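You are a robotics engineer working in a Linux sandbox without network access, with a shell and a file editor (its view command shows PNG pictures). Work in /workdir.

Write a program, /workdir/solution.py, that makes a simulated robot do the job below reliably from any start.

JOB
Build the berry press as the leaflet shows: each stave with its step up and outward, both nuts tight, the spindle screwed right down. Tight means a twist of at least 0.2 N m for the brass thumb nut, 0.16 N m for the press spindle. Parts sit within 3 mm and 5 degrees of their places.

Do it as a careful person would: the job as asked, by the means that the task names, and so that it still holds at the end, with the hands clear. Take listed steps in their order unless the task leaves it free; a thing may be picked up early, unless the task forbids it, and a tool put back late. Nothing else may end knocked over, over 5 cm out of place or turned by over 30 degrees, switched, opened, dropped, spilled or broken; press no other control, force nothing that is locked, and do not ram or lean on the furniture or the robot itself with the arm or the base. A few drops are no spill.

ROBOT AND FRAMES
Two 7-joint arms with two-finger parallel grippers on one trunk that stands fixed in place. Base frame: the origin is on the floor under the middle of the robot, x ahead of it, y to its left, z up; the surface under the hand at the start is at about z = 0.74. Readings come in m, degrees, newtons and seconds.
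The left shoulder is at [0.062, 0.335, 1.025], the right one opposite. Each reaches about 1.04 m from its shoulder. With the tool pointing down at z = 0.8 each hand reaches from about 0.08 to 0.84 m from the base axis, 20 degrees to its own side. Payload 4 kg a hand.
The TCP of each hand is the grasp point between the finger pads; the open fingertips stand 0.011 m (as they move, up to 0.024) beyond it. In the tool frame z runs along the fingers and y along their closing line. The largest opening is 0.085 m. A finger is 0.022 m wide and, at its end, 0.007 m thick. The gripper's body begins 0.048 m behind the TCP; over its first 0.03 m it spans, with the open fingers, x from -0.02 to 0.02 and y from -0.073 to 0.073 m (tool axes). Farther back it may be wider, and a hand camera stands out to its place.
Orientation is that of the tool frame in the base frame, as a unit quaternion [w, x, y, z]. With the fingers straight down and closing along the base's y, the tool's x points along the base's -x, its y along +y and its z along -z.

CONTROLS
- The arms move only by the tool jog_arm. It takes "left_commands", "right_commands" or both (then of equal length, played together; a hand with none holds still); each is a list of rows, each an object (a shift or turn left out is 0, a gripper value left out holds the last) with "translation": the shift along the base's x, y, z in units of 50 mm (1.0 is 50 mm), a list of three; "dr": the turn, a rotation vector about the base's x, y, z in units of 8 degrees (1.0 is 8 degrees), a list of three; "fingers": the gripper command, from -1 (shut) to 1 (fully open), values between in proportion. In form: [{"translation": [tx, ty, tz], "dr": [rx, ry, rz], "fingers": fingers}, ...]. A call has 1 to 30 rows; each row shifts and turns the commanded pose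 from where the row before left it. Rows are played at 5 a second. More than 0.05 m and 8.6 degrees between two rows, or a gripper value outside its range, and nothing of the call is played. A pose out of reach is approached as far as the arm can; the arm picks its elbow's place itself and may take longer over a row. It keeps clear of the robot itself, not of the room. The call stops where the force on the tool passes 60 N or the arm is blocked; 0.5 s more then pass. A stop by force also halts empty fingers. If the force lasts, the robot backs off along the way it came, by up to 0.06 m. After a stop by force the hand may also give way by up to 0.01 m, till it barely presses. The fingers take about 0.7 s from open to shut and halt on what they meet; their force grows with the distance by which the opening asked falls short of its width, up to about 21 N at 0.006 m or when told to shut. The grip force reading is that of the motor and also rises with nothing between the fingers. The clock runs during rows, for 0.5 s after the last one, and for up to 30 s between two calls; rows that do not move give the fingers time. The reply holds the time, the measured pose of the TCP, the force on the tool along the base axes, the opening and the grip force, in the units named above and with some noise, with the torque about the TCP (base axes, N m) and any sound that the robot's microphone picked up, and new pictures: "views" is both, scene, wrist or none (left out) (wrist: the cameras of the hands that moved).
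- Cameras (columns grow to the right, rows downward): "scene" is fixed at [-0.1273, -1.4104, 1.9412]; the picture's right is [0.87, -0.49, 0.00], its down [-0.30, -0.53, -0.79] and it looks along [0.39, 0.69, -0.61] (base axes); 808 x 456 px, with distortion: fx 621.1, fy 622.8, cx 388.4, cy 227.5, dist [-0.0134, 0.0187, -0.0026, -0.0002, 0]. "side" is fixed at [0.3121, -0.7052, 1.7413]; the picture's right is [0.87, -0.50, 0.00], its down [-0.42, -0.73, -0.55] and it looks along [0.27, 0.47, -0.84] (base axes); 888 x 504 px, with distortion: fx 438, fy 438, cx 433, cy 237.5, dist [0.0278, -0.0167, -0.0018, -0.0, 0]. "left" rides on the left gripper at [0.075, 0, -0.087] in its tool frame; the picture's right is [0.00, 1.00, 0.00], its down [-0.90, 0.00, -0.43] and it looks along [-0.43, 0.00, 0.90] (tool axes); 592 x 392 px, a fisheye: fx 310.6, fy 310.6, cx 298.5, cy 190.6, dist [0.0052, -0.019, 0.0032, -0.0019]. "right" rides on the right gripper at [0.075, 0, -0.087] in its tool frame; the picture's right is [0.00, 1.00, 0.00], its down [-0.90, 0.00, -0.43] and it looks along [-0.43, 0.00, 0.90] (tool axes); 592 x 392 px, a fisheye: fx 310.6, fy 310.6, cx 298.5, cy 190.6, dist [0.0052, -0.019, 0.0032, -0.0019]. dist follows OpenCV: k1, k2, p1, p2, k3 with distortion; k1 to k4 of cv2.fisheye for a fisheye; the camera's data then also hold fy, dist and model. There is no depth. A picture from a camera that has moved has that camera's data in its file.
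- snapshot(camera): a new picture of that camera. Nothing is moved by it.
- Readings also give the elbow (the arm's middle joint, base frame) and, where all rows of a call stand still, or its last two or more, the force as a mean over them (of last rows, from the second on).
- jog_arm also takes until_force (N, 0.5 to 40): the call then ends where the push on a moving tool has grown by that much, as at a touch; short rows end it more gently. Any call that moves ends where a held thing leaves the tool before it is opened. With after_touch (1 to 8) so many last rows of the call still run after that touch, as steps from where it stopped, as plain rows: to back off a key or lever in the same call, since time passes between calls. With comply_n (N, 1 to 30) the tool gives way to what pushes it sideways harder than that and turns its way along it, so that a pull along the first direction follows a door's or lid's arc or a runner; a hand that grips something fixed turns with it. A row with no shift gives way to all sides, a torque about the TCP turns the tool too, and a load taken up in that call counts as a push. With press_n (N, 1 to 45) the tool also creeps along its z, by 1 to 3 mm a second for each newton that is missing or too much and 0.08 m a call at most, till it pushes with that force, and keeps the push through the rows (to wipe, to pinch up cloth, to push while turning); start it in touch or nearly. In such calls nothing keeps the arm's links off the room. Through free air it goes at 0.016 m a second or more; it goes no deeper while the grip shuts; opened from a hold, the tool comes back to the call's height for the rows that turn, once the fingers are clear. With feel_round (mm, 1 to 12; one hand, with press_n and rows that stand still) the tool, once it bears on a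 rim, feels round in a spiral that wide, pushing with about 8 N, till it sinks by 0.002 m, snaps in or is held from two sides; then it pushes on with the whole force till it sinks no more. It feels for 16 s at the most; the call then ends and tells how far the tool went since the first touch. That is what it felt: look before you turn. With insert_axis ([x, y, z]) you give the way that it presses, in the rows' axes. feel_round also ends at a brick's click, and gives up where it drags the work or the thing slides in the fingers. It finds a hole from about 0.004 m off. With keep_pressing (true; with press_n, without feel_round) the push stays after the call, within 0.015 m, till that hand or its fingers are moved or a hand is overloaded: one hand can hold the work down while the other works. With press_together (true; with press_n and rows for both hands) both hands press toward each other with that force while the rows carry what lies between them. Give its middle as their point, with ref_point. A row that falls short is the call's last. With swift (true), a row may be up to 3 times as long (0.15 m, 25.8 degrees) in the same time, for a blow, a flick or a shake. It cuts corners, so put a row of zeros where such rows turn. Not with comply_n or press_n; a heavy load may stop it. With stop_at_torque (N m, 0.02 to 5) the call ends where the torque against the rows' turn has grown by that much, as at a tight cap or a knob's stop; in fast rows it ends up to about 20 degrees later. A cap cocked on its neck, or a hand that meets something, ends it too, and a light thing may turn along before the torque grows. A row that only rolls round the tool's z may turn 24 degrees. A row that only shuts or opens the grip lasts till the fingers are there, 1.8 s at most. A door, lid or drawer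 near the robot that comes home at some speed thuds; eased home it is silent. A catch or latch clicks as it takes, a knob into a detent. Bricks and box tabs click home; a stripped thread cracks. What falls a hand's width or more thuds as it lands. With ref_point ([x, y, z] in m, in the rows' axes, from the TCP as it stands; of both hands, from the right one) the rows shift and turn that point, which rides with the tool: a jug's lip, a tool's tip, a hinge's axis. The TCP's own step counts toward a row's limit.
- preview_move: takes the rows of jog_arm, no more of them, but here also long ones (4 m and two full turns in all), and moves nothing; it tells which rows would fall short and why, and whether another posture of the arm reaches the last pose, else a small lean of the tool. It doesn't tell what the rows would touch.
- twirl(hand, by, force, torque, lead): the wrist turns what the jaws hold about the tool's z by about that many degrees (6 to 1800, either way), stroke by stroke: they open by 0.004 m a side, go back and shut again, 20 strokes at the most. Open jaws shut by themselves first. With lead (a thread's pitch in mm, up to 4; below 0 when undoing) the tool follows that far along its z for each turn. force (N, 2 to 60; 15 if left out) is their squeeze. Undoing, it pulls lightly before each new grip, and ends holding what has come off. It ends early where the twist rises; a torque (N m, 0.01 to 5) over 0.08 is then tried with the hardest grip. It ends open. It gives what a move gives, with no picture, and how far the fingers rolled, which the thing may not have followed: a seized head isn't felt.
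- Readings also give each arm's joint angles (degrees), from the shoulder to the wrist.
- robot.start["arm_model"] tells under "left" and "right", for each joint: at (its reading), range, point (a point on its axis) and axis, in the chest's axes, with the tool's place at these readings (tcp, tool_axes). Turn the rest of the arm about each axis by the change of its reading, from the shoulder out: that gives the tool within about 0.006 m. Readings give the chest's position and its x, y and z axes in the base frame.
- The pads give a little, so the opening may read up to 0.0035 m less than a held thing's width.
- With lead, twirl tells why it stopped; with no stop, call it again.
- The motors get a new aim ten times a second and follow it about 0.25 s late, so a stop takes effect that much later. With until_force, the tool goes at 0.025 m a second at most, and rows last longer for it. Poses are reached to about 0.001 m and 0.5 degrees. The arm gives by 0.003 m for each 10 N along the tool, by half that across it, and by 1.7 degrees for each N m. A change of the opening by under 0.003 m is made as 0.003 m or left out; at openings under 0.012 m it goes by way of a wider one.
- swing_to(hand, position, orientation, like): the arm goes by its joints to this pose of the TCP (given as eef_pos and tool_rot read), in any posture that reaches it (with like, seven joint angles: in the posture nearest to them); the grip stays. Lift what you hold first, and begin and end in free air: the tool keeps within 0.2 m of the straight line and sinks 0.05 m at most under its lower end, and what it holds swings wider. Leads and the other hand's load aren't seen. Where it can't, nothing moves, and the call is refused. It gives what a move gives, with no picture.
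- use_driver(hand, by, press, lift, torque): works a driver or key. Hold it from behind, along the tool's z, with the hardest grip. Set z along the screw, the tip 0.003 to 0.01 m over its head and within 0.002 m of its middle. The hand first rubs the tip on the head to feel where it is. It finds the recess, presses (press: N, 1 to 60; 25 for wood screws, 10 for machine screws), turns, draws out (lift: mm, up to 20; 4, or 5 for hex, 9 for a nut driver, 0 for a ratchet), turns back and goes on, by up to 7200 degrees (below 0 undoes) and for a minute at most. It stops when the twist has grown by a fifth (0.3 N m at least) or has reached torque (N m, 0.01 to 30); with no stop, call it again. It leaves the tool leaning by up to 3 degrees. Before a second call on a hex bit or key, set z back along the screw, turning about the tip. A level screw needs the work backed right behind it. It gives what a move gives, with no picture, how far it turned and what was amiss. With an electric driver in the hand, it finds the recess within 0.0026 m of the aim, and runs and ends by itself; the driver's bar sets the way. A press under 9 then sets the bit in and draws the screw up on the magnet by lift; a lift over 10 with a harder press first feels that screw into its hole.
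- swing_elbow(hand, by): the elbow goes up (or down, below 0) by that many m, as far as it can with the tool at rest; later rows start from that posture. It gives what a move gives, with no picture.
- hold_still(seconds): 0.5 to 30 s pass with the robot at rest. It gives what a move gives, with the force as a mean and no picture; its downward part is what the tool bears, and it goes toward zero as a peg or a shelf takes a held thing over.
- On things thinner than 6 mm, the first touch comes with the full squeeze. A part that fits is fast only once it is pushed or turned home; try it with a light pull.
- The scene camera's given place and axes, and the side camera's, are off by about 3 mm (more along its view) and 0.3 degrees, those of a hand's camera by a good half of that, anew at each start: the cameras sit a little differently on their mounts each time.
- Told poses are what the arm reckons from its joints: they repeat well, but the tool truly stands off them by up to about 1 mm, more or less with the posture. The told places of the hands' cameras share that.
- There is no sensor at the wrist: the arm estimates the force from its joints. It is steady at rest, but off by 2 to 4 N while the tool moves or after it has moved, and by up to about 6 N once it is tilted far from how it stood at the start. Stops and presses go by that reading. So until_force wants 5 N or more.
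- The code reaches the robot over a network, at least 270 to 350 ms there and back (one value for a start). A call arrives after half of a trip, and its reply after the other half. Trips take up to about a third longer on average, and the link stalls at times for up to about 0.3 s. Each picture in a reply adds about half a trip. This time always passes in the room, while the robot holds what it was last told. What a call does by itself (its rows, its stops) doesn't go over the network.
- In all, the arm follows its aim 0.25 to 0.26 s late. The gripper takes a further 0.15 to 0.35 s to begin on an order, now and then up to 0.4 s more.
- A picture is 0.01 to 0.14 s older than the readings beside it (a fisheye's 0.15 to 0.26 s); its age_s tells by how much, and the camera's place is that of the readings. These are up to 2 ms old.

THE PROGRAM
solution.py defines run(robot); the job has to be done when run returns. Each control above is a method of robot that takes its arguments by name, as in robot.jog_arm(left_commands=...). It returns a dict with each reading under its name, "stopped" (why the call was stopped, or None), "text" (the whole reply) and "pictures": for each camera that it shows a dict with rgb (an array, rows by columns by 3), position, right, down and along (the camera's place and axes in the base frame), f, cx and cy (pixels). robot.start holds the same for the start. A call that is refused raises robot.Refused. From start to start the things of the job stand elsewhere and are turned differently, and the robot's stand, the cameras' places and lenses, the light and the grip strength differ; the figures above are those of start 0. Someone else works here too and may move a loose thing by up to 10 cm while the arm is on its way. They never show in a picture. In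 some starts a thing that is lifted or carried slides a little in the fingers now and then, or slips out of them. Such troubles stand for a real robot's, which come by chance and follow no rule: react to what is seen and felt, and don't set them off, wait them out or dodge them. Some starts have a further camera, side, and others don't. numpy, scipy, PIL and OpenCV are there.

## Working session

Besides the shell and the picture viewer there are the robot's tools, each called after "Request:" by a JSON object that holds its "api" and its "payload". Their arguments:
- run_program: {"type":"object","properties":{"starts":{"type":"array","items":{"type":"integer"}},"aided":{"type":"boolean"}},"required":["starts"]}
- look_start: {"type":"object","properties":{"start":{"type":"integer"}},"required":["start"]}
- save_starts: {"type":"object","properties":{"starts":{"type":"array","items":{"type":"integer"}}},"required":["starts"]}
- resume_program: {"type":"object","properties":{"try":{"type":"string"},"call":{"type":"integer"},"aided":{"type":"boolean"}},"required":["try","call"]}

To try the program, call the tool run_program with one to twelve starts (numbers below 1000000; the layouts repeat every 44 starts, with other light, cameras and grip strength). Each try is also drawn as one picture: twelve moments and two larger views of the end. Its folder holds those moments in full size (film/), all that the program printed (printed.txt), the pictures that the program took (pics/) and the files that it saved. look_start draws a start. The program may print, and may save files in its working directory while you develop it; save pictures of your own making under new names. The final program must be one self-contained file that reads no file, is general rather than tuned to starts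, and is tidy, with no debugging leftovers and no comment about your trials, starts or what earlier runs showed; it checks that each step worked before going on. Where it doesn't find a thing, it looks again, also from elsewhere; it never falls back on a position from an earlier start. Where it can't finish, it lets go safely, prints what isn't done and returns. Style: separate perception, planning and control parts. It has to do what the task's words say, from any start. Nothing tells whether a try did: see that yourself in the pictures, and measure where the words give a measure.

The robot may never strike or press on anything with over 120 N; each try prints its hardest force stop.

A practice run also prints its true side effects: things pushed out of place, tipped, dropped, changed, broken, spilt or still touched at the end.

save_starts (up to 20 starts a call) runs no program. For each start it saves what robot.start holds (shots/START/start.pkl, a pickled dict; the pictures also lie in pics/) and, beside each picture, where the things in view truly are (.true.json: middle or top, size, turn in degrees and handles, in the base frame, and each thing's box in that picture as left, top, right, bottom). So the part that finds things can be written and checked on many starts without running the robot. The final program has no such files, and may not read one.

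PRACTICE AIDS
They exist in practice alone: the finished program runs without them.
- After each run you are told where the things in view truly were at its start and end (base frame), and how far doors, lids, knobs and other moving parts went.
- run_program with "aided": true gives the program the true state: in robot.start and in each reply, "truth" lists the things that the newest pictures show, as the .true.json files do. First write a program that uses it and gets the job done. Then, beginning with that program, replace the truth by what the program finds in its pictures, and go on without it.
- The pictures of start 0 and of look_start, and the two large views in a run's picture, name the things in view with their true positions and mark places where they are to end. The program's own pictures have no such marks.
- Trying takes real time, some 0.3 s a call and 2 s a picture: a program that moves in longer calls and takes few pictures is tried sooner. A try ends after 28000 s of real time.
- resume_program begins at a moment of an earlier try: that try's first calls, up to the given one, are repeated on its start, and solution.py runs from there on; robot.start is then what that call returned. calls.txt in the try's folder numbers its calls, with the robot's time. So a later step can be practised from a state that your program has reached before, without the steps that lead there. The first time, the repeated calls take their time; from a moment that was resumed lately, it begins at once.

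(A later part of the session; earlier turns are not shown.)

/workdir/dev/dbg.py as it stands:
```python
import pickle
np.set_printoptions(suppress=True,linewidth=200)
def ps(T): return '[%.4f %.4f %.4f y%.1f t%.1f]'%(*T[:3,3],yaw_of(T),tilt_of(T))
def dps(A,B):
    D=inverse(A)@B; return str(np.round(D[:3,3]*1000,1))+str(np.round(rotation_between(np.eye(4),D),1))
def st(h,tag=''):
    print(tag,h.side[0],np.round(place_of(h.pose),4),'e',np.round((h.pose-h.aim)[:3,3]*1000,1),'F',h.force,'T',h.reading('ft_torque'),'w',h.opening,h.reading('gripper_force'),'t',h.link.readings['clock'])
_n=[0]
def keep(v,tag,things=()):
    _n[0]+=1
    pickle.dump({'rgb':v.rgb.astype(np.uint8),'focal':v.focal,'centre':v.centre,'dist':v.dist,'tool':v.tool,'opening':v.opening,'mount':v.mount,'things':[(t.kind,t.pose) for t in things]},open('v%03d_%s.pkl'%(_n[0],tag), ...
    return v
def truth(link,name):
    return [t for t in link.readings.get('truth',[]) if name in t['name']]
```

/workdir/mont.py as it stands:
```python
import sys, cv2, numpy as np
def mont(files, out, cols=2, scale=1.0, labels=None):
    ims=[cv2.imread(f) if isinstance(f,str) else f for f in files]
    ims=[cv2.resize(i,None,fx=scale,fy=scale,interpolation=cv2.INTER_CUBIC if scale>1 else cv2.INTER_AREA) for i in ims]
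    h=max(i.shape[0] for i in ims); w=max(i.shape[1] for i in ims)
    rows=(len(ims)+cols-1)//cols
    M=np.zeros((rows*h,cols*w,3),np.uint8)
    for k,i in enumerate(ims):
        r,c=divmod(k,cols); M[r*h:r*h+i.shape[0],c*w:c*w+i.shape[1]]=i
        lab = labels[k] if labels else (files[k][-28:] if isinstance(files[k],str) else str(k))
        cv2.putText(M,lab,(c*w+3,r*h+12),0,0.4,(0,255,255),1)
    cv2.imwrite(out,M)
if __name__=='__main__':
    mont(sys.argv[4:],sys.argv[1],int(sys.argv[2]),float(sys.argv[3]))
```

```bash
cd /workdir; cat dev/rep.sh; for s in 103 108 109; do echo "=== $s"; grep -h "DROP\|TROUBLE\|hunt\|plan_move\|plan_drag\|== step" runs/072_start$s/log.txt | awk '/== step/{l=$0; next} {if(l){print l; l=""} print}' | cut -c1-190 | head -48; done
```

```text
#!/bin/bash
for d in /workdir/runs/$(printf %03d $1)_start${2:-*}; do echo "#### $(basename $d) $(grep saved $d/log.txt | tail -1)"; grep -E "TROUBLE|STOP|SOUND|MISSING \['|Error" $d/log.txt | grep -v "twirl the twist\|torque grew" | sed 's/< .*persist//; s/; the commanded pose is now the measured one//' | cut -c1-${W:-150} | head -${N:-25}; done
=== 103
[55] == step 1 placing the base
[61] plan_move beam [0.4321 0.0246 0.7400 y76.5 t0.0] -> ('left', '[0.5360 0.5280 0.7400 y180.0 t0.0]')
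[79] plan_move nut [0.4832 -0.1336 0.7400 y0.0 t0.0] -> ('right', '[0.5360 -0.2490 0.7400 y-30.0 t0.0]')
[354] == step 12 the stave in slot 2
[364] DROP stave 10 [0.7378 -0.3520 0.7946 y-177.9 t0.3] None
[366] TROUBLE the right hand dropped it (harness) < seat line_up travel travel move
[394] hunt stave 10 [0.8313 -0.3594 0.7460 y11.1 t90.0] mid [ 0.819 -0.405  0.746] 100s
[403] hunt stave 13 [0.8308 -0.3586 0.7460 y11.0 t90.0] mid [ 0.818 -0.404  0.746] 70s
[404] == step 12 the stave in slot 2
[404] plan_move stave [0.8308 -0.3586 0.7460 y11.0 t90.0] -> None
[404] plan_drag right [0.8095 -0.4011 0.7776 y0.3 t160.0] [0.035 0.    0.   ]
[418] hunt stave 3 [0.8579 -0.3590 0.7460 y10.6 t90.0] mid [ 0.845 -0.405  0.746] 70s
[418] plan_move stave [0.8579 -0.3590 0.7460 y10.6 t90.0] -> None
[418] plan_drag right [0.8349 -0.4062 0.7776 y0.4 t160.0] [0.035 0.    0.   ]
[433] hunt stave 3 [0.8848 -0.3597 0.7460 y10.7 t90.0] mid [ 0.872 -0.405  0.746] 93s
[433] plan_move stave [0.8848 -0.3597 0.7460 y10.7 t90.0] -> None
[433] plan_drag right [0.8632 -0.4022 0.7776 y0.3 t160.0] [-0.    -0.035  0.   ]
[448] hunt stave 3 [0.8885 -0.3831 0.7460 y10.8 t90.0] mid [ 0.876 -0.429  0.746] 82s
[448] TROUBLE no hand can move the stave 10 < persist go fit_stave obtain set_aside
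[475] hunt stave 10 [0.8886 -0.3836 0.7460 y11.0 t90.0] mid [ 0.876 -0.429  0.746] 95s
[484] hunt stave 13 [0.8885 -0.3835 0.7460 y10.8 t90.0] mid [ 0.876 -0.429  0.746] 101s
[485] == step 12 the stave in slot 2
[485] plan_move stave [0.8885 -0.3835 0.7460 y10.8 t90.0] -> None
[485] plan_drag right [0.8657 -0.4304 0.7776 y0.5 t160.0] [0.018 0.03  0.   ]
[500] hunt stave 3 [0.9031 -0.3658 0.7460 y11.0 t90.0] mid [ 0.89  -0.412  0.746] 86s
[500] plan_move stave [0.9031 -0.3658 0.7460 y11.0 t90.0] -> None
[500] plan_drag right [0.8716 -0.4260 0.7776 y0.4 t160.0] [-0.    -0.035  0.   ]
[514] hunt stave 3 [0.9113 -0.3852 0.7460 y11.8 t90.0] mid [ 0.899 -0.431  0.746] 39s
[514] plan_move stave [0.9113 -0.3852 0.7460 y11.8 t90.0] -> None
[514] TROUBLE no hand can get at the stave < obtain set_aside drag_clear plan_drag plan_drag
[541] hunt stave 10 [0.9117 -0.3853 0.7460 y12.2 t90.0] mid [ 0.9   -0.431  0.746] 84s
[550] hunt stave 13 [0.9113 -0.3849 0.7460 y11.8 t90.0] mid [ 0.899 -0.431  0.746] 125s
[551] == step 12 the stave in slot 2
[551] plan_move stave [0.9113 -0.3849 0.7460 y11.8 t90.0] -> None
[551] TROUBLE no hand can get at the stave < obtain set_aside drag_clear plan_drag plan_drag
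[577] hunt stave 10 [0.9117 -0.3847 0.7460 y12.1 t90.0] mid [ 0.9   -0.431  0.746] 92s
[586] hunt stave 13 [0.9113 -0.3848 0.7460 y11.8 t90.0] mid [ 0.899 -0.431  0.746] 83s
[587] == step 12 the stave in slot 2
[587] plan_move stave [0.9113 -0.3848 0.7460 y11.8 t90.0] -> None
[587] TROUBLE no hand can get at the stave < obtain set_aside drag_clear plan_drag plan_drag
[614] hunt stave 10 [0.9115 -0.3848 0.7460 y12.0 t90.0] mid [ 0.9   -0.431  0.746] 73s
[623] hunt stave 13 [0.9113 -0.3848 0.7460 y11.8 t90.0] mid [ 0.899 -0.431  0.746] 50s
[624] == step 12 the stave in slot 2
[624] plan_move stave [0.9113 -0.3848 0.7460 y11.8 t90.0] -> None
[624] plan_drag right [0.8758 -0.4438 0.7776 y0.5 t160.0] [-0.018 -0.03   0.   ]
[638] hunt stave 3 [0.9141 -0.3943 0.7460 y12.2 t90.0] mid [ 0.902 -0.44   0.746] 42s
[638] plan_move stave [0.9141 -0.3943 0.7460 y12.2 t90.0] -> None
[638] TROUBLE no hand can get at the stave < obtain set_aside drag_clear plan_drag plan_drag
=== 108
[55] == step 1 placing the base
[61] plan_move beam [0.4600 -0.0648 0.7400 y80.5 t0.0] -> ('right', '[0.5360 -0.5640 0.7400 y0.0 t0.0]')
[70] TROUBLE the fingers met something on the way to the beam < go place_base set_aside take reach_for
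[97] == step 1 placing the base
[103] plan_move beam [0.4692 -0.1497 0.7400 y80.6 t0.0] -> ('right', '[0.5360 -0.5640 0.7400 y0.0 t0.0]')
[428] == step 14 the hoop
[447] DROP hoop [0.5467 0.2932 0.8374 y-8.0 t1.6] None
[449] TROUBLE the left hand dropped it (harness) < <lambda> line_up travel travel move
[476] hunt hoop 10 [0.5495 0.2994 0.7400 y-137.2 t0.0] mid [0.549 0.299 0.748] 17s
[487] hunt hoop 13 [0.5532 0.3001 0.7400 y158.9 t0.0] mid [0.553 0.3   0.748] 6s
[836] == step 27 starting the spindle
[836] plan_move spindle [0.4527 -0.4510 0.7460 y73.5 t86.7] -> ('right', '[0.4520 -0.6250 0.7460 y90.0 t86.7]')
[846] TROUBLE the fingers met something on the way to the spindle < start_spindle obtain set_aside take reach_for
[874] == step 27 starting the spindle
[874] plan_move spindle [0.4544 -0.4521 0.7460 y74.6 t86.7] -> ('right', '[0.4520 -0.5240 0.7460 y-90.0 t86.7]')
[884] TROUBLE the right hand stopped in row 1 (right hand): the held thing left the tool; the commanded pose is now the measured one < set_aside set_down travel travel move
[911] hunt spindle 10 [0.3969 -0.5619 0.8269 y175.0 t176.6] mid [ 0.398 -0.563  0.787] 15s
[920] hunt spindle 13 [0.7245 -0.2043 0.7489 y-3.5 t73.8] mid [ 0.721 -0.242  0.76 ] 21s
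[929] hunt spindle 16 [0.3939 -0.5852 0.8203 y172.2 t161.0] mid [ 0.397 -0.573  0.783] 17s
[930] == step 27 starting the spindle
[930] plan_move spindle [0.3939 -0.5852 0.8203 y172.2 t161.0] -> ('right', '[0.4520 -0.6250 0.7460 y90.0 t86.7]')
[931] TROUBLE there is no free way for the hand < take reach_for travel travel route
[958] hunt spindle 10 NONE 25s
[967] hunt spindle 13 NONE 35s
[968] == step 27 starting the spindle
[968] TROUBLE the spindle has not been found < persist go start_spindle obtain __getitem__
[996] hunt spindle 10 [0.3989 -0.5358 0.8176 y-127.3 t160.9] mid [ 0.396 -0.549  0.78 ] 27s
[1005] hunt spindle 13 [0.3942 -0.5790 0.8197 y174.1 t166.3] mid [ 0.397 -0.57   0.781] 8s
[1006] == step 27 starting the spindle
[1006] plan_move spindle [0.3942 -0.5790 0.8197 y174.1 t166.3] -> ('right', '[0.4320 -0.7036 0.7460 y60.0 t86.7]')
[1018] TROUBLE the fingers did not get hold of the spindle < set_aside take close_on close_on close_on
[1044] hunt spindle 10 [0.3991 -0.5533 0.8195 y-167.8 t170.3] mid [ 0.396 -0.56   0.781] 28s
[1053] hunt spindle 13 [0.3936 -0.5809 0.8199 y173.2 t164.6] mid [ 0.397 -0.571  0.782] 11s
[1054] == step 27 starting the spindle
[1054] plan_move spindle [0.3936 -0.5809 0.8199 y173.2 t164.6] -> ('right', '[0.5350 -0.5504 0.7460 y-120.0 t86.7]')
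[1066] TROUBLE the fingers did not get hold of the spindle < set_aside take close_on close_on close_on
[1093] hunt spindle 10 NONE 20s
[1102] hunt spindle 13 NONE 19s
[1103] == step 27 starting the spindle
[1103] TROUBLE the spindle has not been found < persist go start_spindle obtain __getitem__
[1131] hunt spindle 10 [0.3958 -0.5713 0.8212 y175.3 t171.9] mid [ 0.398 -0.566  0.782] 11s
[1140] hunt spindle 13 NONE 21s
[1149] hunt spindle 16 [0.3944 -0.5790 0.8197 y-6.0 t166.3] mid [ 0.398 -0.57   0.781] 19s
[1150] == step 27 starting the spindle
[1150] plan_move spindle [0.3944 -0.5790 0.8197 y-6.0 t166.3] -> ('right', '[0.4320 -0.7036 0.7460 y60.0 t86.7]')
[1159] TROUBLE the fingers did not get hold of the spindle < set_aside take close_on close_on close_on
[1159] TROUBLE it failed 8 times < _run_code <module> run persist persist
=== 109
[55] == step 1 placing the base
[61] plan_move pan [0.4897 0.1125 0.7400 y174.2 t0.0] -> ('left', '[0.5570 0.4860 0.7400 y180.0 t0.0]')
[80] plan_move post [0.4102 -0.0300 0.7400 y-0.0 t0.0] -> ('left', '[0.4100 0.2130 0.7400 y30.0 t0.0]')
[291] == step 9 the stave in slot 9
[300] DROP stave 6 [0.5364 -0.1223 0.8950 y133.8 t0.1] None
[302] TROUBLE the right hand dropped it (harness) < seat line_up travel travel move
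[328] hunt stave 10 [0.5133 -0.1219 0.7740 y-174.1 t90.0] mid [ 0.53  -0.077  0.774] 71s
[337] hunt stave 13 NONE 83s
[347] hunt stave 16 NONE 57s
[348] == step 9 the stave in slot 9
[348] TROUBLE the stave 6 has not been found < persist go fit_stave obtain __getitem__
[376] hunt stave 10 [0.5128 -0.1217 0.7740 y-173.9 t90.0] mid [ 0.529 -0.077  0.774] 67s
[385] hunt stave 13 NONE 86s
[395] hunt stave 16 NONE 52s
[396] == step 9 the stave in slot 9
[396] TROUBLE the stave 6 has not been found < persist go fit_stave obtain __getitem__
[423] hunt stave 10 NONE 74s
[433] hunt stave 13 [0.5129 -0.1216 0.7740 y-173.8 t90.0] mid [ 0.529 -0.077  0.774] 55s
[443] hunt stave 16 NONE 98s
[444] == step 9 the stave in slot 9
[444] TROUBLE the stave 6 has not been found < persist go fit_stave obtain __getitem__
[471] hunt stave 10 [0.5133 -0.1220 0.7740 y-174.0 t90.0] mid [ 0.53  -0.078  0.774] 69s
[480] hunt stave 13 NONE 51s
[490] hunt stave 16 NONE 98s
[491] == step 9 the stave in slot 9
[491] TROUBLE the stave 6 has not been found < persist go fit_stave obtain __getitem__
[518] hunt stave 10 [0.5126 -0.1221 0.7740 y-173.9 t90.0] mid [ 0.529 -0.078  0.774] 71s
[527] hunt stave 13 NONE 83s
[537] hunt stave 16 NONE 37s
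[538] == step 9 the stave in slot 9
[538] TROUBLE the stave 6 has not been found < persist go fit_stave obtain __getitem__
[565] hunt stave 10 NONE 57s
[576] hunt stave 13 [0.5127 -0.1217 0.7740 y-173.8 t90.0] mid [ 0.529 -0.077  0.774] 57s
[586] hunt stave 16 NONE 39s
[587] == step 9 the stave in slot 9
[587] TROUBLE the stave 6 has not been found < persist go fit_stave obtain __getitem__
[614] hunt stave 10 [0.5137 -0.1219 0.7740 y-173.8 t90.0] mid [ 0.53  -0.077  0.774] 35s
[623] hunt stave 13 NONE 27s
[633] hunt stave 16 NONE 54s
[634] == step 9 the stave in slot 9
[634] TROUBLE the stave 6 has not been found < persist go fit_stave obtain __getitem__
[634] TROUBLE it failed 8 times < _run_code <module> run persist persist
```

```bash
cd /workdir; cat src/e_planning.py
```

```text
# =====================================================================================
# Planning
# =====================================================================================

SHOULDER = {"left": np.array([0.06, 0.33, 1.025]), "right": np.array([0.06, -0.33, 1.025])}
UPPER_ARM, FOREARM, WRIST_TO_TCP = 0.4208, 0.3143, 0.3095
POINTING_DOWN = np.diag([1.0, -1.0, -1.0, 1.0])


def tool_pose(position, yaw, lean=(0, 0, 0)):
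    """The tool pointing down with its camera toward `yaw`, then leant by a level rotation vector."""
    return frame(position) @ turned(lean) @ frame(yaw=yaw) @ POINTING_DOWN


def leaning(toward, angle):
    """The lean that makes the fingers point toward this bearing."""
    return angle * heading(toward - 90)


def lean_and_yaw(pose):
    axis = np.cross(-UP, pose[:3, 2])
    lean = unit(axis) * math.degrees(math.atan2(np.linalg.norm(axis), -pose[2, 2]))
    return lean, yaw_of(turned(-lean) @ pose)


def wrist_of(pose):
    return pose[:3, 3] - WRIST_TO_TCP * pose[:3, 2]


def azimuth(side, position):
    return bearing(position - SHOULDER[side])


def unwound_yaw(side, pose):
    """The tool's yaw, counted so that turning between two such values never meets the wrist's end."""
    middle = azimuth(side, wrist_of(pose))
    return middle + wrap(lean_and_yaw(pose)[1] - middle)


def line_between(side, start, end, pace):
    """Poses along a straight move, each within one row's limits of the one before."""
    lean_a, lean_b = lean_and_yaw(start)[0], lean_and_yaw(end)[0]
    yaw_a, yaw_b = unwound_yaw(side, start), unwound_yaw(side, end)
    if abs(wrap(yaw_b - yaw_a)) < 15:
        yaw_b = yaw_a + wrap(yaw_b - yaw_a)
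    turn = abs(yaw_b - yaw_a) + np.linalg.norm(lean_b - lean_a)
    way = end[:3, 3] - start[:3, 3]
    count = max(1, math.ceil(np.linalg.norm(way) / pace - 1e-6), math.ceil(turn / 8.0))
    return [tool_pose(start[:3, 3] + t * way, yaw_a + t * (yaw_b - yaw_a), lean_a + t * (lean_b - lean_a))
            for t in np.arange(1, count + 1) / count]


def easy_joints(side, pose):
    """Joint angles for this pose with the elbow straight up, near enough to choose a posture by."""
    span = wrist_of(pose) - SHOULDER[side]
    length = min(np.linalg.norm(span), UPPER_ARM + FOREARM - 1e-6)
    rise = math.degrees(math.atan2(span[2], math.hypot(span[0], span[1])))
    at_shoulder = math.acos(np.clip((UPPER_ARM ** 2 + length ** 2 - FOREARM ** 2) / (2 * UPPER_ARM * length), -1, 1))
    at_elbow = math.acos(np.clip((UPPER_ARM ** 2 + FOREARM ** 2 - length ** 2) / (2 * UPPER_ARM * FOREARM), -1, 1))
    shoulder, elbow = 90 - rise - math.degrees(at_shoulder), 180 - math.degrees(at_elbow)
    rest = inverse(frame(yaw=bearing(span)) @ turned((0, shoulder + elbow, 0))) @ pose @ frame(yaw=180)
    bend = math.degrees(math.acos(np.clip(rest[2, 2], -1, 1)))
    roll = bearing(rest[:3, 2])
    if abs(roll) > 110:
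        roll, bend = wrap(roll + 180), -bend
    twist = yaw_of(inverse(frame(yaw=roll) @ turned((0, bend, 0))) @ rest)
    sign = 1 if side == "left" else -1
    return [-sign * bearing(span), shoulder, 0.0, elbow, sign * roll, bend, sign * twist]


def strain(side, pose):
    """0 for an easy pose, growing toward the arm's limits; 1 or more where it is out of reach."""
    joints = easy_joints(side, pose)
    length = np.linalg.norm(wrist_of(pose) - SHOULDER[side])
    return max(0.0, (length - 0.66) / 0.062, (joints[3] - 130) / 14, (abs(joints[5]) - 98) / 15,
               (20 - joints[5]) / 15, (abs(joints[6]) - 120) / 45, (joints[0] - 48) / 18, (-joints[0] - 70) / 50)


def effort(side, pose):
    """How little the arm likes this pose; infinite out of reach or with the tool nearly level."""
    load = strain(side, pose) if pose[2, 2] < -0.3 else 1
    if load >= 1:
        return math.inf
    turn = wrap(lean_and_yaw(pose)[1] - azimuth(side, wrist_of(pose)))
    return load ** 2 + 0.3 * (turn / 180) ** 2 + 0.3 * ((180 - tilt_of(pose)) / 45) ** 2


def clearance(body, pose, points):
    """The least distance of a body, given in the frame of the tool at `pose`, from the points and the table."""
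    local = apply(inverse(pose), points)
    local = local[(np.abs(local[:, :2]).max(axis=1) < 0.16) & (local[:, 2] < 0.16)]
    room = body.at(pose @ body.pose).surface(0.03)[:, 2].min() - TABLE_Z
    return min(room, body.distance(local).min()) if len(local) else room


def within_reach(side, pose):
    inward = -0.01 * heading(azimuth(side, wrist_of(pose)))
    for _ in range(30):
        if np.linalg.norm(wrist_of(pose) - SHOULDER[side]) < 0.718:
            break
        pose = shifted(pose, inward)
    return pose


def eased(side, pose):
    """A pose at this height that the arm reaches; if need be, the fingers swing outward for it."""
    lean, yaw = lean_and_yaw(pose)
    outward = leaning(azimuth(side, place_of(pose)), 15)
    poses = [within_reach(side, tool_pose(place_of(pose), yaw, lean + share * (outward - lean))) for share in (0, 0.3, 0.6, 1)]
    return next((pose for pose in poses if strain(side, pose) < 1), poses[0])


CRUISE, SKIM = POST_HEIGHT + 0.015, 0.055


def at_height(body, pose, height):
    """The pose, raised or lowered till the body's lowest point is this high over the table."""
    return raised(pose, TABLE_Z + height - body.at(pose @ body.pose).surface(0.03)[:, 2].min())


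def route(side, start, end, body, points, cruise=CRUISE, margin=0.02):
    """Corners of a way from start to end that keeps the body off the points: up, across and down.
    A long way passes over all loose things, since they may have been moved."""
    def passable(a, b, room):
        return all(strain(side, pose) < 1.1 and clearance(body, pose, points) >= room
                   for pose in line_between(side, a, b, 0.015))

    def corner(pose, height):
        return eased(side, raised(pose, max(0.0, height - pose[2, 3])))

    lowest = min(start[2, 3], end[2, 3])
    cruising = max(lowest, *(at_height(body, pose, cruise)[2, 3] * (gap(start, end) > 0.15) for pose in (start, end)))
    if cruising == lowest and clearance(body, start, points) >= margin and passable(start, end, margin):
        return [end]
    near_start, near_end = (min(0.004, clearance(body, pose, points) - 0.001) for pose in (start, end))
    for room, first in ((margin, cruising), (0.4 * margin, lowest)):
        for height in np.arange(first, 1.16, 0.02):
            a, b = corner(start, height), corner(end, height)
            if (clearance(body, a, points) >= room and clearance(body, b, points) >= room and passable(a, b, room)
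                    and passable(start, a, near_start) and passable(b, end, near_end)):
                return [a, b, end]
    raise NoWay("there is no free way for the hand")


def low_route(side, stops, body, points):
    """A way along these stops that keeps low wherever the table is bare."""
    stations = [at_height(body, pose, SKIM) for a, b in zip(stops, stops[1:]) for pose in (a, *line_between(side, a, b, 0.02))]
    corners = [stops[0]]
    for free, run in itertools.groupby(stations, lambda pose: strain(side, pose) < 1 and clearance(body, pose, points) > 0.03):
        run = list(run)
        if free and gap(run[0], run[-1]) > 0.07:
            corners += route(side, corners[-1], run[0], body, points, 0) + run[2:-1:2] + run[-1:]
    return corners[1:] + route(side, corners[-1], stops[-1], body, points, 0)


def load_route(side, start, end, body, points):
    """A way for a load. It keeps low, so that a fall does little harm, and goes round what would take it far up."""
    detours = sorted((shifted(end, offset) for offset in ring(0.18, 0, 12)), key=lambda pose: gap(start, pose))
    ways = []
    for stops in ([start, end], *([start, detour, end] for detour in detours)):
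        with contextlib.suppress(NoWay):
            way = low_route(side, stops, body, points)
            ways.append((max(pose[2, 3] for pose in way) + 0.002 * len(ways), way))
            if ways[-1][0] < max(start[2, 3], end[2, 3]) + 0.11:
                break
    if not ways:
        raise NoWay("there is no free way for the load")
    return min(ways, key=lambda pair: pair[0])[1]


LOOKOUTS = ((0.36, 0.5, 30), (0.68, 0.44, 25), (0.68, 0.12, 25), (0.52, 0.28, 25), (0.36, 0.15, 30))


def lookouts(side, attempt):
    """Poses from which a hand sees its half of the table; they differ from attempt to attempt."""
    sign = 1 if side == "left" else -1
    back, aside, yaw = ((0, 0, 0), (0.04, 0.08, 25), (0.02, -0.07, -25))[attempt % 3]
    return [tool_pose((x - back * (x > 0.4), sign * (y + aside), 1.07), sign * yaw, leaning(0, lean)) for x, y, lean in LOOKOUTS]


def viewpoint(point, yaw, lean, distance):
    """The tool pose whose camera has the point in sight at this distance, clear of the fingers."""
    return tool_pose(point, yaw, lean) @ frame((0.225 * distance - 0.075, 0, 0.087 - 0.974 * distance))


def choose_viewpoint(side, point, turn, distance, body, points):
    """A viewpoint with the camera turned by `turn` from the far side of the point."""
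    toward = azimuth(side, point)
    poses = [(viewpoint(point, toward + turn, leaning(toward, lean), distance + more), more)
             for lean in (0, 12, 24, 36) for more in (0, 0.03, 0.06, 0.1)]
    for cost, pose in sorted(((effort(side, pose) + 4 * more, pose) for pose, more in poses), key=lambda pair: pair[0]):
        if math.isfinite(cost) and clearance(body, pose, points) > 0.021:
            return pose
    raise NoWay(f"the {side} hand has no room to look")


def choose_side_view(side, point, across, body, points, things):
    """A viewpoint with a low, free sight of the point, as square as may be to the bearing `across`; or None."""
    options = []
    for aside, lean, turn, distance in itertools.product(range(-75, 76, 25), (35, 45, 55), (0, -60, 60, -90, 90), (0.2, 0.25)):
        toward = azimuth(side, point) + aside
        pose = viewpoint(point, toward + turn, leaning(toward, lean), distance)
        sight = unit(point - place_of(pose @ CAMERA))
        options.append((effort(side, pose) + 2 * sight[2] ** 2 + (sight @ heading(across)) ** 2 + 2 * distance, pose))
    for cost, pose in sorted(options, key=lambda option: option[0]):
        eye = place_of(pose @ CAMERA)
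        if (math.isfinite(cost) and clearance(body, pose, points) > 0.04
                and all(thing.entries(eye, (point - eye)[None]).min() > 0.97 for thing in things)):
            return pose
    return None


class Grip:
    """A tool pose in a part's frame. The tool's axis runs through `centre`, leant about the closing
    line, and the fingertips end `beyond` it, or up to `give` less where something is in their way.
    The fingers come `play` wider than the part is there."""

    def __init__(self, centre, beyond, yaw, lean, width, play, give=0.001):
        self.pose = backed(tool_pose(centre, yaw, leaning(yaw, lean)), fingertip(width) - beyond)
        self.width, self.opening, self.loose, self.give = width, width + play, width + min(play, 0.009), give

    def purchase(self, surface):
        """How far the fingertips reach past the first of these points of the part that both pads bear on."""
        x, y, z = apply(inverse(self.pose), surface).T
        return min((fingertip(self.width) - z[(np.abs(x) < 0.0105) & (np.abs(y - side * self.width / 2) < 0.0005)]).max(initial=0)
                   for side in (-1, 1))

    def drawn_back(self, by):
        grip = copy.copy(self)
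        grip.pose, grip.give = backed(self.pose, by), self.give - by
        return grip

    def off_table(self, pose):
        """This grip of a part at `pose`, drawn back till the fingertips clear the table."""
        tool, side = pose @ self.pose, self.opening / 2 + 0.0075
        tips = apply(tool, [(x, y, fingertip(self.width)) for x in (-0.011, 0.011) for y in (-side, side)])
        return self.drawn_back(max(0.0, TABLE_Z + TIP_HEIGHT - tips[:, 2].min()) / max(-tool[2, 2], 0.01))


TIP_HEIGHT = 0.0025
ALL_ROUND = range(0, 360, 30)
LEANS = range(-180, 180, 15)
HOOP_MIDDLE = HOOP_RADIUS - HOOP_WALL / 2


def pan_grips():
    """Grips across the pan's plate. A finger is wider than a slot, so it leans and only its corner dips in."""
    depth, grips = 0.0075, []
    for yaw, lean in itertools.product(range(18, 360, 36), (30, -30, 40, -40)):
        angle = math.radians(lean)
        ahead = math.copysign(0.011, lean) * math.cos(angle) - depth / math.tan(2 * angle)
        tips = ahead * heading(yaw) + (PAN_PLATE - depth + 0.011 * abs(math.sin(angle))) * UP
        grips.append(Grip(tips, 0, yaw, lean, 0.075, 0.006))
    return grips


def sliding_grips(kind):
    """Grips with which the pan, the hoop or the stamp can be slid about in its place.
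    The hoop is taken together with the top of a stave."""
    if kind == "hoop":
        return [Grip(0.0445 * heading(a) + 0.008 * UP, 0, a + turn, 0, 0.012, 0.012) for a in range(0, 360, 36) for turn in (-90, 90)]
    if kind == "pan":
        return [Grip((0.09, 0, 0.012), 0.007, yaw, lean, 0.011, 0.014) for yaw in (0, 180) for lean in (0, 15, -15)]
    return fitting_grips(kind)


def fitting_grips(kind):
    """Grips with which a part can be put into its place."""
    if kind == "pan":
        return pan_grips()
    if kind == "stave":
        return [Grip((TAB_MIDDLE, 0, STAVE_STEP + 0.003), 0, yaw, 0, 0.007, 0.012) for yaw in (-90, 90)]
    if kind == "hoop":
        return [Grip(HOOP_MIDDLE * heading(a) + 0.009 * UP, 0, a + turn, 0, HOOP_WALL, 0.012)
                for a in ALL_ROUND for turn in (-90, 90)]
    if kind == "stamp":
        return [Grip((0, 0, STAMP_HEIGHT - 0.008), 0.01, yaw, 0, 0.028, 0.014) for yaw in ALL_ROUND]
    if kind == "post":
        return [Grip((0, 0, POST_HEIGHT - 0.025), 0.01, yaw, lean, 0.03, 0.016) for yaw in ALL_ROUND for lean in (0, 20)]
    if kind == "beam":
        return [Grip(TIP_HEIGHT * UP, 0, yaw, 0, 0.034, 0.016, 0.004) for yaw in (0, 180)]
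    if kind == "nut":
        return [Grip(TIP_HEIGHT * UP, 0, yaw, 0, 0.026, 0.014, 0.002) for yaw in ALL_ROUND]
    return [Grip((0, 0, 0.036), 0.006, yaw, sign * lean, 0.012, 0.012, 0.0125)
            for yaw, sign in ((0, 1), (180, -1)) for lean in (45, 52, 60, 70)]


def holds(kind):
    """Where the fingers can hold a part: each a frame with y along their closing line,
    how far they reach beyond its origin, and the width."""
    if kind == "stave":
        return [(frame(z * UP, yaw), 0.006, width) for z in (0.065, 0.045, 0.02)
                for yaw, width in ((0, 0.02), (180, 0.02), (90, 0.012), (-90, 0.012))]
    if kind == "hoop":
        return [(frame(HOOP_MIDDLE * heading(a) + 0.011 * UP, a + turn), 0.0085, HOOP_WALL) for a in ALL_ROUND for turn in (-90, 90)]
    if kind == "stamp":
        return [(frame(z * UP, yaw), 0.01, 0.028) for z in (0.065, 0.04) for yaw in ALL_ROUND]
    if kind == "post":
        return [(frame(z * UP, yaw), 0.01, 0.03) for z in (0.09, 0.062, 0.03) for yaw in ALL_ROUND]
    if kind == "beam":
        return [(frame((x, 0, BEAM_HEIGHT / 2), yaw) @ turned((roll, 0, 0)), 0.0085, width)
                for x in (0, -0.025, 0.025) for yaw in (0, 180) for roll, width in ((0, 0.034), (90, BEAM_HEIGHT))]
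    if kind == "nut":
        return [(frame(0.01 * UP, yaw), 0.0075, 0.026) for yaw in ALL_ROUND]
    return [(frame(z * UP, yaw), 0.006, width) for yaw in (0, 180)
            for z, width in ((0.046, 0.012), (0.035, 0.012), (0.022, 0.012), (0.01, 0.012), (BAR_Z, BAR_LENGTH))]


@functools.lru_cache(maxsize=None)
def moving_grips(kind):
    """Grips with which a part can be set down elsewhere. Leaning ones reach farther, and they can turn it over."""
    if kind == "pan":
        return pan_grips()
    part, grips = Thing(kind, np.eye(4)), []
    coarse, fine = part.surface(0.005), part.surface(0.0015)
    asides = (0, -0.005, 0.005, -0.009, 0.009) if kind == "nut" else (0,)
    for (hold, beyond, width), lean, aside, play in itertools.product(holds(kind), LEANS, asides, (0.014, 0.007)):
        grip = Grip((0, 0, 0), beyond, 0, lean, width, play)
        grip.pose = hold @ grip.pose @ frame((aside, 0, 0))
        grip.give = min(0.0125, grip.purchase(fine) - 0.004)
        if grip.give >= 0 and gripper(grip.pose, grip.opening).distance(coarse).min() > 0.002:
            grips.append(grip)
    return grips


def has_room(pose, opening, points, room=0.003):
    """Whether the hand can stand at this pose and come to it along its axis."""
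    hand = gripper(np.eye(4), opening)
    return all(clearance(hand, backed(pose, by), points) >= (room if by else 0.5 * room) for by in (0, 0.02, 0.05))


def choose_goal(side, grip, goals, rise, points, extras=0.0, turn=0.0):
    """The index of the easiest goal for a part in this grip, and its cost. The part comes down
    by `rise` and is then turned by `turn` about its axis."""
    costs = np.array([max(effort(side, pose @ grip.pose) for pose in (raised(goal, rise), goal, goal @ frame(yaw=turn)))
                      for goal in goals])
    costs += extras
    for index in np.argsort(costs):
        pose = goals[index] @ grip.pose
        if math.isfinite(costs[index]) and all(has_room(raised(pose, by), grip.loose, points) for by in (0, 0.04, 0.09)):
            return index, costs[index]
    return None, math.inf


def choose_grip(thing, grips, points, follow_up, tried):
    """The hand and grip that take the thing most easily. `follow_up(side, grip)` is the cost of what comes after.
    A grip costs more for each like one that has been `tried`, given as a side and a tool pose."""
    options = []
    for side, full in itertools.product(SHOULDER, grips):
        grip = full.off_table(thing.pose)
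        if grip.give >= 0:
            pose = thing.pose @ grip.pose
            like = sum(hand == side and gap(pose, other) < 0.012 and np.linalg.norm(rotation_between(pose, other)) < 12
                       for hand, other in tried)
            options.append((max(effort(side, pose), effort(side, raised(pose, 0.03))) + 20 * (full.give - grip.give)
                            + 20 * max(0.0, 0.012 - grip.opening + grip.width) + 0.5 * like
                            + 0.7 * (strain(side, within_reach(side, raised(pose, 0.2))) > 1.05), side, grip))
    best, weighed = (math.inf, None, None), 0
    for cost, side, deepest in sorted(options, key=lambda option: option[0]):
        if cost >= best[0] or weighed >= 24:
            break
        for back in np.arange(0, deepest.give + 1e-6, 0.003):
            grip = deepest.drawn_back(back)
            pose = thing.pose @ grip.pose
            if has_room(pose, grip.opening, points):
                cramped = max(0.0, 0.012 - gripper(pose, grip.opening).distance(points).min()) / 0.03
                total = cost + 20 * back + cramped + follow_up(side, grip)
                weighed += math.isfinite(total)
                if total < best[0]:
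                    best = (total, side, grip)
                break
    return best[1:]


def handy_rests(kind):
    """How a part is best set down: the usual way, else halfway there, else upside down. Each is a list of like poses."""
    return [REST_POSES[kind][:1], *(turns_of(rest, kind) for rest in REST_POSES[kind][1:] if tilt_of(rest) > 60)]


def free_spots(side, thing, rests, points, table, count=4):
    """Handy poses on the bare table for a thing in one of these rests, and what each costs.
    A part on its side lies across the arm's way, so that the hand can lean toward either end of it."""
    places = CELLS[::7, ::7].reshape(-1, 2)
    reach = np.linalg.norm(places - SHOULDER[side][:2], axis=1)
    places, reach = (values[(reach > 0.3) & (reach < 0.62)] for values in (places, reach))
    tree, yaws, costs = cKDTree(points[:, :2]), np.array(ALL_ROUND), []
    roomy = 0.07 if rests[0] is REST_POSES[thing.kind][0] else 0.15
    for yaw in yaws:
        footprint = places[:, None] + np.unique(thing.at(frame(yaw=yaw) @ rests[0]).surface(0.02)[:, :2].round(3), axis=0)
        room = tree.query(footprint, distance_upper_bound=roomy)[0].min(axis=1)
        cost = (10 * np.maximum(0, roomy - room) + 3 * np.maximum(0, reach - 0.52)
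                + 0.7 * np.linalg.norm(places - thing.pose[:2, 3], axis=1))
        away = np.degrees(np.arctan2(*(places - SHOULDER[side][:2]).T[::-1]))
        askew = np.abs(np.abs(wrap(yaw - away)) - 90) * (45 < tilt_of(rests[0]) < 135)
        costs.append(np.where((room > 0.02) & (inset(table, footprint).min(axis=1) > 0.025) & (askew < 35), cost, np.inf))
    costs, spots, extras = np.array(costs), [], []
    for _ in range(count):
        index = costs.min(axis=0).argmin()
        for (yaw, cost), rest in itertools.product(zip(yaws, costs[:, index]), rests):
            if math.isfinite(cost):
                spots.append(frame((*places[index], TABLE_Z), yaw) @ rest)
                extras.append(cost)
        costs[:, np.linalg.norm(places - places[index], axis=1) < 0.07] = np.inf
    return spots, np.array(extras)


def plan_move(thing, points, kept_clear, table, tried):
    """Hand, grip and goal for setting a part down in a handier place, upright if that can be done; or None."""
    for rests in handy_rests(thing.kind):
        spots = {side: free_spots(side, thing, rests, np.vstack([points, kept_clear]), table) for side in SHOULDER}

        def placing(side, grip):
            return choose_goal(side, grip, spots[side][0], 0.04, points, spots[side][1])

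        grips = [max((grip.off_table(raised(rest, TABLE_Z)) for rest in rests), key=lambda grip: grip.give)
                 for grip in moving_grips(thing.kind)]
        side, grip = choose_grip(thing, grips, points, lambda s, g: placing(s, g)[1], tried)
        if side is not None:
            return side, grip, spots[side][0][placing(side, grip)[0]]
    return None


def plan_drag(thing, points, table):
    """A hand, a pose with its shut fingers on top of a part, and a shift that gives the part more room."""
    surface, tree = thing.surface(0.005), cKDTree(points)
    over = surface[:, 2] - 0.2 * np.linalg.norm((surface - middle_of(thing))[:, :2], axis=1)
    tops = []
    for point in surface[np.argsort(-over)]:
        if len(tops) < 5 and all(np.linalg.norm((point - top)[:2]) > 0.015 for top in tops):
            tops.append(point)
    options = []
    for shift in (*ring(0.035, 0, 12), *ring(0.07, 0, 12)):
        start, *way, end = (tree.query(surface + share * shift)[0].min() for share in np.linspace(0, 1, 6))
        if inset(table, surface + shift).min() > 0.04:
            worth = 30 * min(end, 0.04) - 200 * max(0.0, start - min(way))
            options += [(0.1 * rank - worth, top, shift) for rank, top in enumerate(tops)]
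    for _, top, shift in sorted(options, key=lambda option: option[0]):
        hands = [(side, backed(tool_pose(top, yaw, leaning(azimuth(side, top), lean)), fingertip(0) + 0.003))
                 for side, yaw, lean in itertools.product(SHOULDER, ALL_ROUND, (0, 20))]
        for side, pose in sorted(hands, key=lambda hand: effort(*hand)):
            if (math.isfinite(effort(side, pose) + effort(side, shifted(pose, shift)))
                    and all(has_room(shifted(pose, share * shift), 0, points) for share in (0, 0.5, 1))):
                return side, pose, shift
    raise Trouble(f"no hand can get at the {thing.kind}")


def plan_put_away(side, load, grip, points, table):
    """A goal on the table for a part that is in the hand."""
    thing = load.at(frame(SHOULDER[side] + (0.42, 0, 0)))
    for rests in handy_rests(load.kind):
        spots, costs = free_spots(side, thing, rests, points, table)
        index = choose_goal(side, grip, spots, 0.04, points, costs)[0]
        if index is not None:
            return spots[index]
    raise Trouble(f"there is no room to put the {load.kind} down")


CARRY_HEIGHT = 0.045


def in_the_way(scene, site):
    """The things that the base would meet on its way to a site, or that would stand too close to it there."""
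    base = scene["base"]
    board = Thing("base", base.pose, [Box((-0.08, 0.08), (-0.125, 0.125), (-0.1, 0.3))])
    names = []
    for name, thing in scene.things.items():
        if name == "base" or name in scene.fitted or gap(thing.pose, site) > 0.6:
            continue
        points = thing.surface(0.02)
        tall = points[:, 2].max() > TABLE_Z + CARRY_HEIGHT - 0.012
        start = board.distance(points).min()
        passing = min(board.at(blend(base.pose, site, share)).distance(points).min() for share in (0.1, 0.2, 0.35, 0.5, 0.7, 0.85))
        if board.at(site).distance(points).min() < (0.035 if tall else 0.025) or (tall and passing < min(0.015, start - 0.002)):
            names.append(name)
    return names


def choose_site(scene):
    """Where the base is to stand so that both hands can work on it, and what has to make way for that."""
    base, options = scene["base"], []
    corners = [(x, y, 0) for x in (-0.08, 0.08) for y in (-0.125, 0.125)]
    sites = [frame((x, y, TABLE_Z), yaw_of(base.pose) + turn) for x in np.arange(0.42, 0.58, 0.01)
             for y in np.arange(-0.1, 0.101, 0.02) for turn in (0, -15, 15, -30, 30, -50, 50, -70, 70)]
    for site in [base.pose, *sites]:
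        stretch = max(gap(site @ rod, frame(shoulder)) for rod in RODS for shoulder in SHOULDER.values())
        if stretch < 0.665 and inset(scene.table, apply(site, corners)).min() > 0.008:
            turn = abs(wrap(yaw_of(site) - yaw_of(base.pose)))
            options.append(((max(0.0, stretch - 0.595) / 0.035) ** 2 + 2 * gap(site, base.pose) + (turn / 60) ** 2
                            + 0.3 * (site is not base.pose), site))
    best = (math.inf, None, None)
    for cost, site in sorted(options, key=lambda option: option[0]):
        if cost >= best[0]:
            break
        names = [] if site is base.pose else in_the_way(scene, site)
        total = cost + sum({"pan": 1.0, "block": math.inf, "rack": math.inf, "leaflet": math.inf}.get(name, 0.3) for name in names)
        if total < best[0]:
            best = (total, site, names)
    if best[1] is None:
        raise Trouble("there is no place for the base within reach")
    return best[1:]


def plan_carry(base, site, points):
    """For each hand, a grip on one of the base's rods that serves all the way to the site."""
    stations = [base.pose, raised(base.pose, CARRY_HEIGHT), raised(blend(base.pose, site, 0.5), CARRY_HEIGHT),
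                raised(site, CARRY_HEIGHT)]

    def choices(side, rod):
        grips = [Grip(apply(rod, (0, 0, ROD_TOP - 0.02)), 0.025, yaw, lean, 0.008, 0.024)
                 for yaw in ALL_ROUND for lean in (0, 15, -15, 30, -30)]
        costs = [max(effort(side, pose @ grip.pose) for pose in stations) for grip in grips]
        return [(costs[k], grips[k]) for k in np.argsort(costs)[:16] if math.isfinite(costs[k])
                and all(has_room(pose @ grips[k].pose, grips[k].opening, points, 0.012) for pose in (base.pose, site))]

    def crossing(left, right):
        return max(0.0, *((pose @ (right - left))[1, 3] for pose in stations))

    pairs = [(a[0] + b[0] + 4 * crossing(*rods), a[1], b[1]) for rods in (RODS, RODS[::-1])
             for a, b in itertools.product(choices("left", rods[0]), choices("right", rods[1]))]
    for _, left, right in sorted(pairs, key=lambda pair: pair[0]):
        if all(gripper(backed(left.pose, by), left.opening).distance(
                gripper(backed(right.pose, by), right.opening).surface(0.015)).min() > 0.05 for by in (0, 0.06)):
            return {"left": left, "right": right}
    raise Trouble("the hands cannot carry the base")
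```

```bash
cd /workdir; cat dev/vu.py | head -60; ls runs/072_start103 | grep -v "^v" | head -50; ls runs/072_start103/film; grep -n "saved r" runs/072_start10[389]/log.txt | cut -c1-100 | head -30
```

```text
import sys; sys.path.insert(0,'/workdir/dev'); sys.path.insert(0,'/workdir')
from core import *
import core, glob, pickle, json, os
from mont import mont
exec(open('/workdir/dev/dbg.py').read())
def lv(f):
    d=pickle.load(open(f,'rb'))
    if 'reading' in d:
        r=d['reading']; side=min(('left','right'),key=lambda s:np.linalg.norm(np.array(r[s+'_eef_pos'])-d['position']))
        w,x,y,z=r[side+'_tool_rot']; T=frame(r[side+'_eef_pos']); T[:3,:3]=Rotation.from_quat([x,y,z,w]).as_matrix()
        return View(d,T[:3,3],r[side+'_grip_width'])
    v=View.__new__(View); v.__dict__.update(d); v.rgb=v.rgb.astype(np.float32); v._free=None
    if 'told' in d: v.tool[:3,:3]=d['told'][:3,:3]@CAMERA[:3,:3].T
    v.things=[Thing(k,p) for k,p in d['things'] if k in SHAPES]; v.name=f
    for k,val in getattr(View,'DEFAULTS',{}).items(): v.__dict__.setdefault(k,val)
    return v
def sv(s,side):
    r=pickle.load(open(f'/workdir/shots/{s}/start.pkl','rb'))
    w,x,y,z=r[side+'_tool_rot']; T=frame(r[side+'_eef_pos']); T[:3,:3]=Rotation.from_quat([x,y,z,w]).as_matrix()
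    return View(r['pictures'][side],T[:3,3],r[side+'_grip_width'])
def draw(v,things=None,s=2,box=None,mask=False,others=(),g=1.0):
    things=getattr(v,'things',[]) if things is None else things
    im=(255*(v.rgb[:,:,::-1]/255)**g).astype(np.uint8)
    im=cv2.resize(im,None,fx=s,fy=s,interpolation=cv2.INTER_CUBIC)
    if mask:
        m=cv2.resize(v.free,None,fx=s,fy=s)>0.5; e=m^cv2.erode(m.astype(np.uint8),np.ones((3,3))).astype(bool); im[e]=(255,255,0)
    for t in things:
        P,_=visible_outline(t,v,others)
        if t.kind=='pan': P=np.vstack([P,apply(t.pose,PAN_HOLES)])
        for u in (v.project(P)+0.5)*s-0.5: cv2.circle(im,(int(round(u[0]*8)),int(round(u[1]*8))),5,(255,0,255),-1,cv2.LINE_AA,3)
    if box is not None:
        if np.ndim(box[0])==1:
            c=v.project(np.array(box[0])); w=box[1]; h=box[2] if len(box)>2 else w; box=(c[0]-w,c[1]-h,c[0]+w,c[1]+h)
        x0,y0=int(box[0]*s),int(box[1]*s); W,H=int((box[2]-box[0])*s),int((box[3]-box[1])*s); B=1500
        im=cv2.copyMakeBorder(im,B,B,B,B,0)[y0+B:y0+B+H,x0+B:x0+B+W]
    return im
def show(ims,cols=3,out='v/a.png',labels=None): mont(ims,out,cols,1.0,labels)
def ortho(v,pose,half,res,z=0.0,hy=None):
    hy=half if hy is None else hy
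    xs=np.arange(-half,half,res)+res/2; ys=np.arange(-hy,hy,res)+res/2
    X,Y=np.meshgrid(xs,-ys); P=apply(pose,np.stack([X,Y,np.full_like(X,z)],-1))
    u=v.project(P).astype(np.float32)
    return cv2.remap(v.rgb[:,:,::-1].astype(np.uint8),u,None,cv2.INTER_CUBIC)
def grid(im,half,res,step=0.01,hy=None):
    im=im.copy(); hy=half if hy is None else hy
    for x in np.arange(-int(half/step),int(half/step)+1)*step:
        for y in np.arange(-int(hy/step),int(hy/step)+1)*step:
            cv2.circle(im,(int(round(((x+half)/res-0.5)*8)),int(round(((hy-y)/res-0.5)*8))),8,(255,0,255) if (x or y) else (0,0,255),-1,cv2.LINE_AA,3)
    return im
def fl(run,pat): return sorted(glob.glob(f'/workdir/runs/{run:03d}_*/v*{pat}*.pkl'))
os.chdir('/workdir')
def survey(s,run=None):
    d=sorted(glob.glob(f'/workdir/runs/{run or "03[89]"}_start{s}'))[-1]
    return [lv(f) for f in sorted(glob.glob(d+'/v*.pkl'))[:8]]
STARTS=[0,7,3,8,11,15,20,22,27,30,1,2,4,6]
def mosaic(vs,things=(),res=0.003,table=None):
    xs=np.arange(1.05,0.2,-res); ys=np.arange(0.8,-0.9,-res)
    X,Y=np.meshgrid(xs,ys,indexing='ij'); P=np.stack([X,Y,np.full_like(X,0.755)],-1)
    best=np.zeros(X.shape); im=np.zeros(X.shape+(3,))
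    for v in vs:
calls.txt
film
film.png
log.txt
pics
printed.txt
s_0.pkl
s_1.pkl
s_10.pkl
s_11.pkl
s_2.pkl
s_3.pkl
s_4.pkl
s_5.pkl
s_6.pkl
s_7.pkl
s_8.pkl
s_9.pkl
s_r2.pkl
s_r3.pkl
s_r4.pkl
s_r5.pkl
s_r6.pkl
s_r7.pkl
s_r8.pkl
solution.py
00_0s.png
01_58s.png
02_141s.png
03_300s.png
04_434s.png
05_592s.png
06_720s.png
07_845s.png
08_1048s.png
09_1406s.png
10_1673s.png
11_1978s.png
runs/072_start103/log.txt:195:[404] saved r2 clock 850.4 real 796
runs/072_start103/log.txt:217:[485] saved r3 clock 1141.9 real 1376
runs/072_start103/log.txt:236:[551] saved r4 clock 1375.4 real 1827
runs/072_start103/log.txt:246:[587] saved r5 clock 1503.4 real 2074
runs/072_start103/log.txt:258:[624] saved r6 clock 1642.2 real 2261
runs/072_start103/log.txt:273:[675] saved r7 clock 1828.1 real 2477
runs/072_start103/log.txt:283:[711] saved r8 clock 1955.7 real 2567
runs/072_start108/log.txt:25:[97] saved r2 clock 262.6 real 316
runs/072_start108/log.txt:228:[488] saved r3 clock 1032.2 real 743
runs/072_start108/log.txt:431:[874] saved r4 clock 2111.8 real 1526
runs/072_start108/log.txt:450:[930] saved r5 clock 2241.2 real 1657
runs/072_start108/log.txt:461:[968] saved r6 clock 2339.4 real 1789
runs/072_start108/log.txt:472:[1006] saved r7 clock 2438.4 real 1876
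runs/072_start108/log.txt:486:[1054] saved r8 clock 2542.2 real 1979
runs/072_start108/log.txt:502:[1103] saved r9 clock 2655.6 real 2082
runs/072_start108/log.txt:514:[1150] saved r10 clock 2779.5 real 2199
runs/072_start109/log.txt:151:[348] saved r2 clock 817.8 real 796
runs/072_start109/log.txt:163:[396] saved r3 clock 1002.8 real 1095
runs/072_start109/log.txt:174:[444] saved r4 clock 1179.6 real 1418
runs/072_start109/log.txt:185:[491] saved r5 clock 1363.3 real 1731
runs/072_start109/log.txt:196:[538] saved r6 clock 1550.7 real 2007
runs/072_start109/log.txt:209:[587] saved r7 clock 1740.1 real 2245
runs/072_start109/log.txt:220:[634] saved r8 clock 1917.0 real 2434
```

```bash
cd /workdir; sed -n 1,400p src/d_scene.py | awk '/^class Hunt/,0' | head -260; 
```

```text
class Hunt:
    """A search for a part that may lie anywhere in any pose, by its colour where the known things do not explain it."""

    def __init__(self, views, kind, others, table):
        self.views, self.kind, self.others = views, kind, others
        self.random = np.random.default_rng(len(views))
        self.maps = []
        for view in views:
            depth, kinds = expected(view, others, table)
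            self.maps.append(np.dstack([depth, votes(view, kind, depth, kinds)]).astype(np.float32))

    def evidence(self, points):
        """For each point: the mean and the least vote of the views that see it."""
        total, count, least = -0.5, 1, 1
        for view, image in zip(self.views, self.maps):
```

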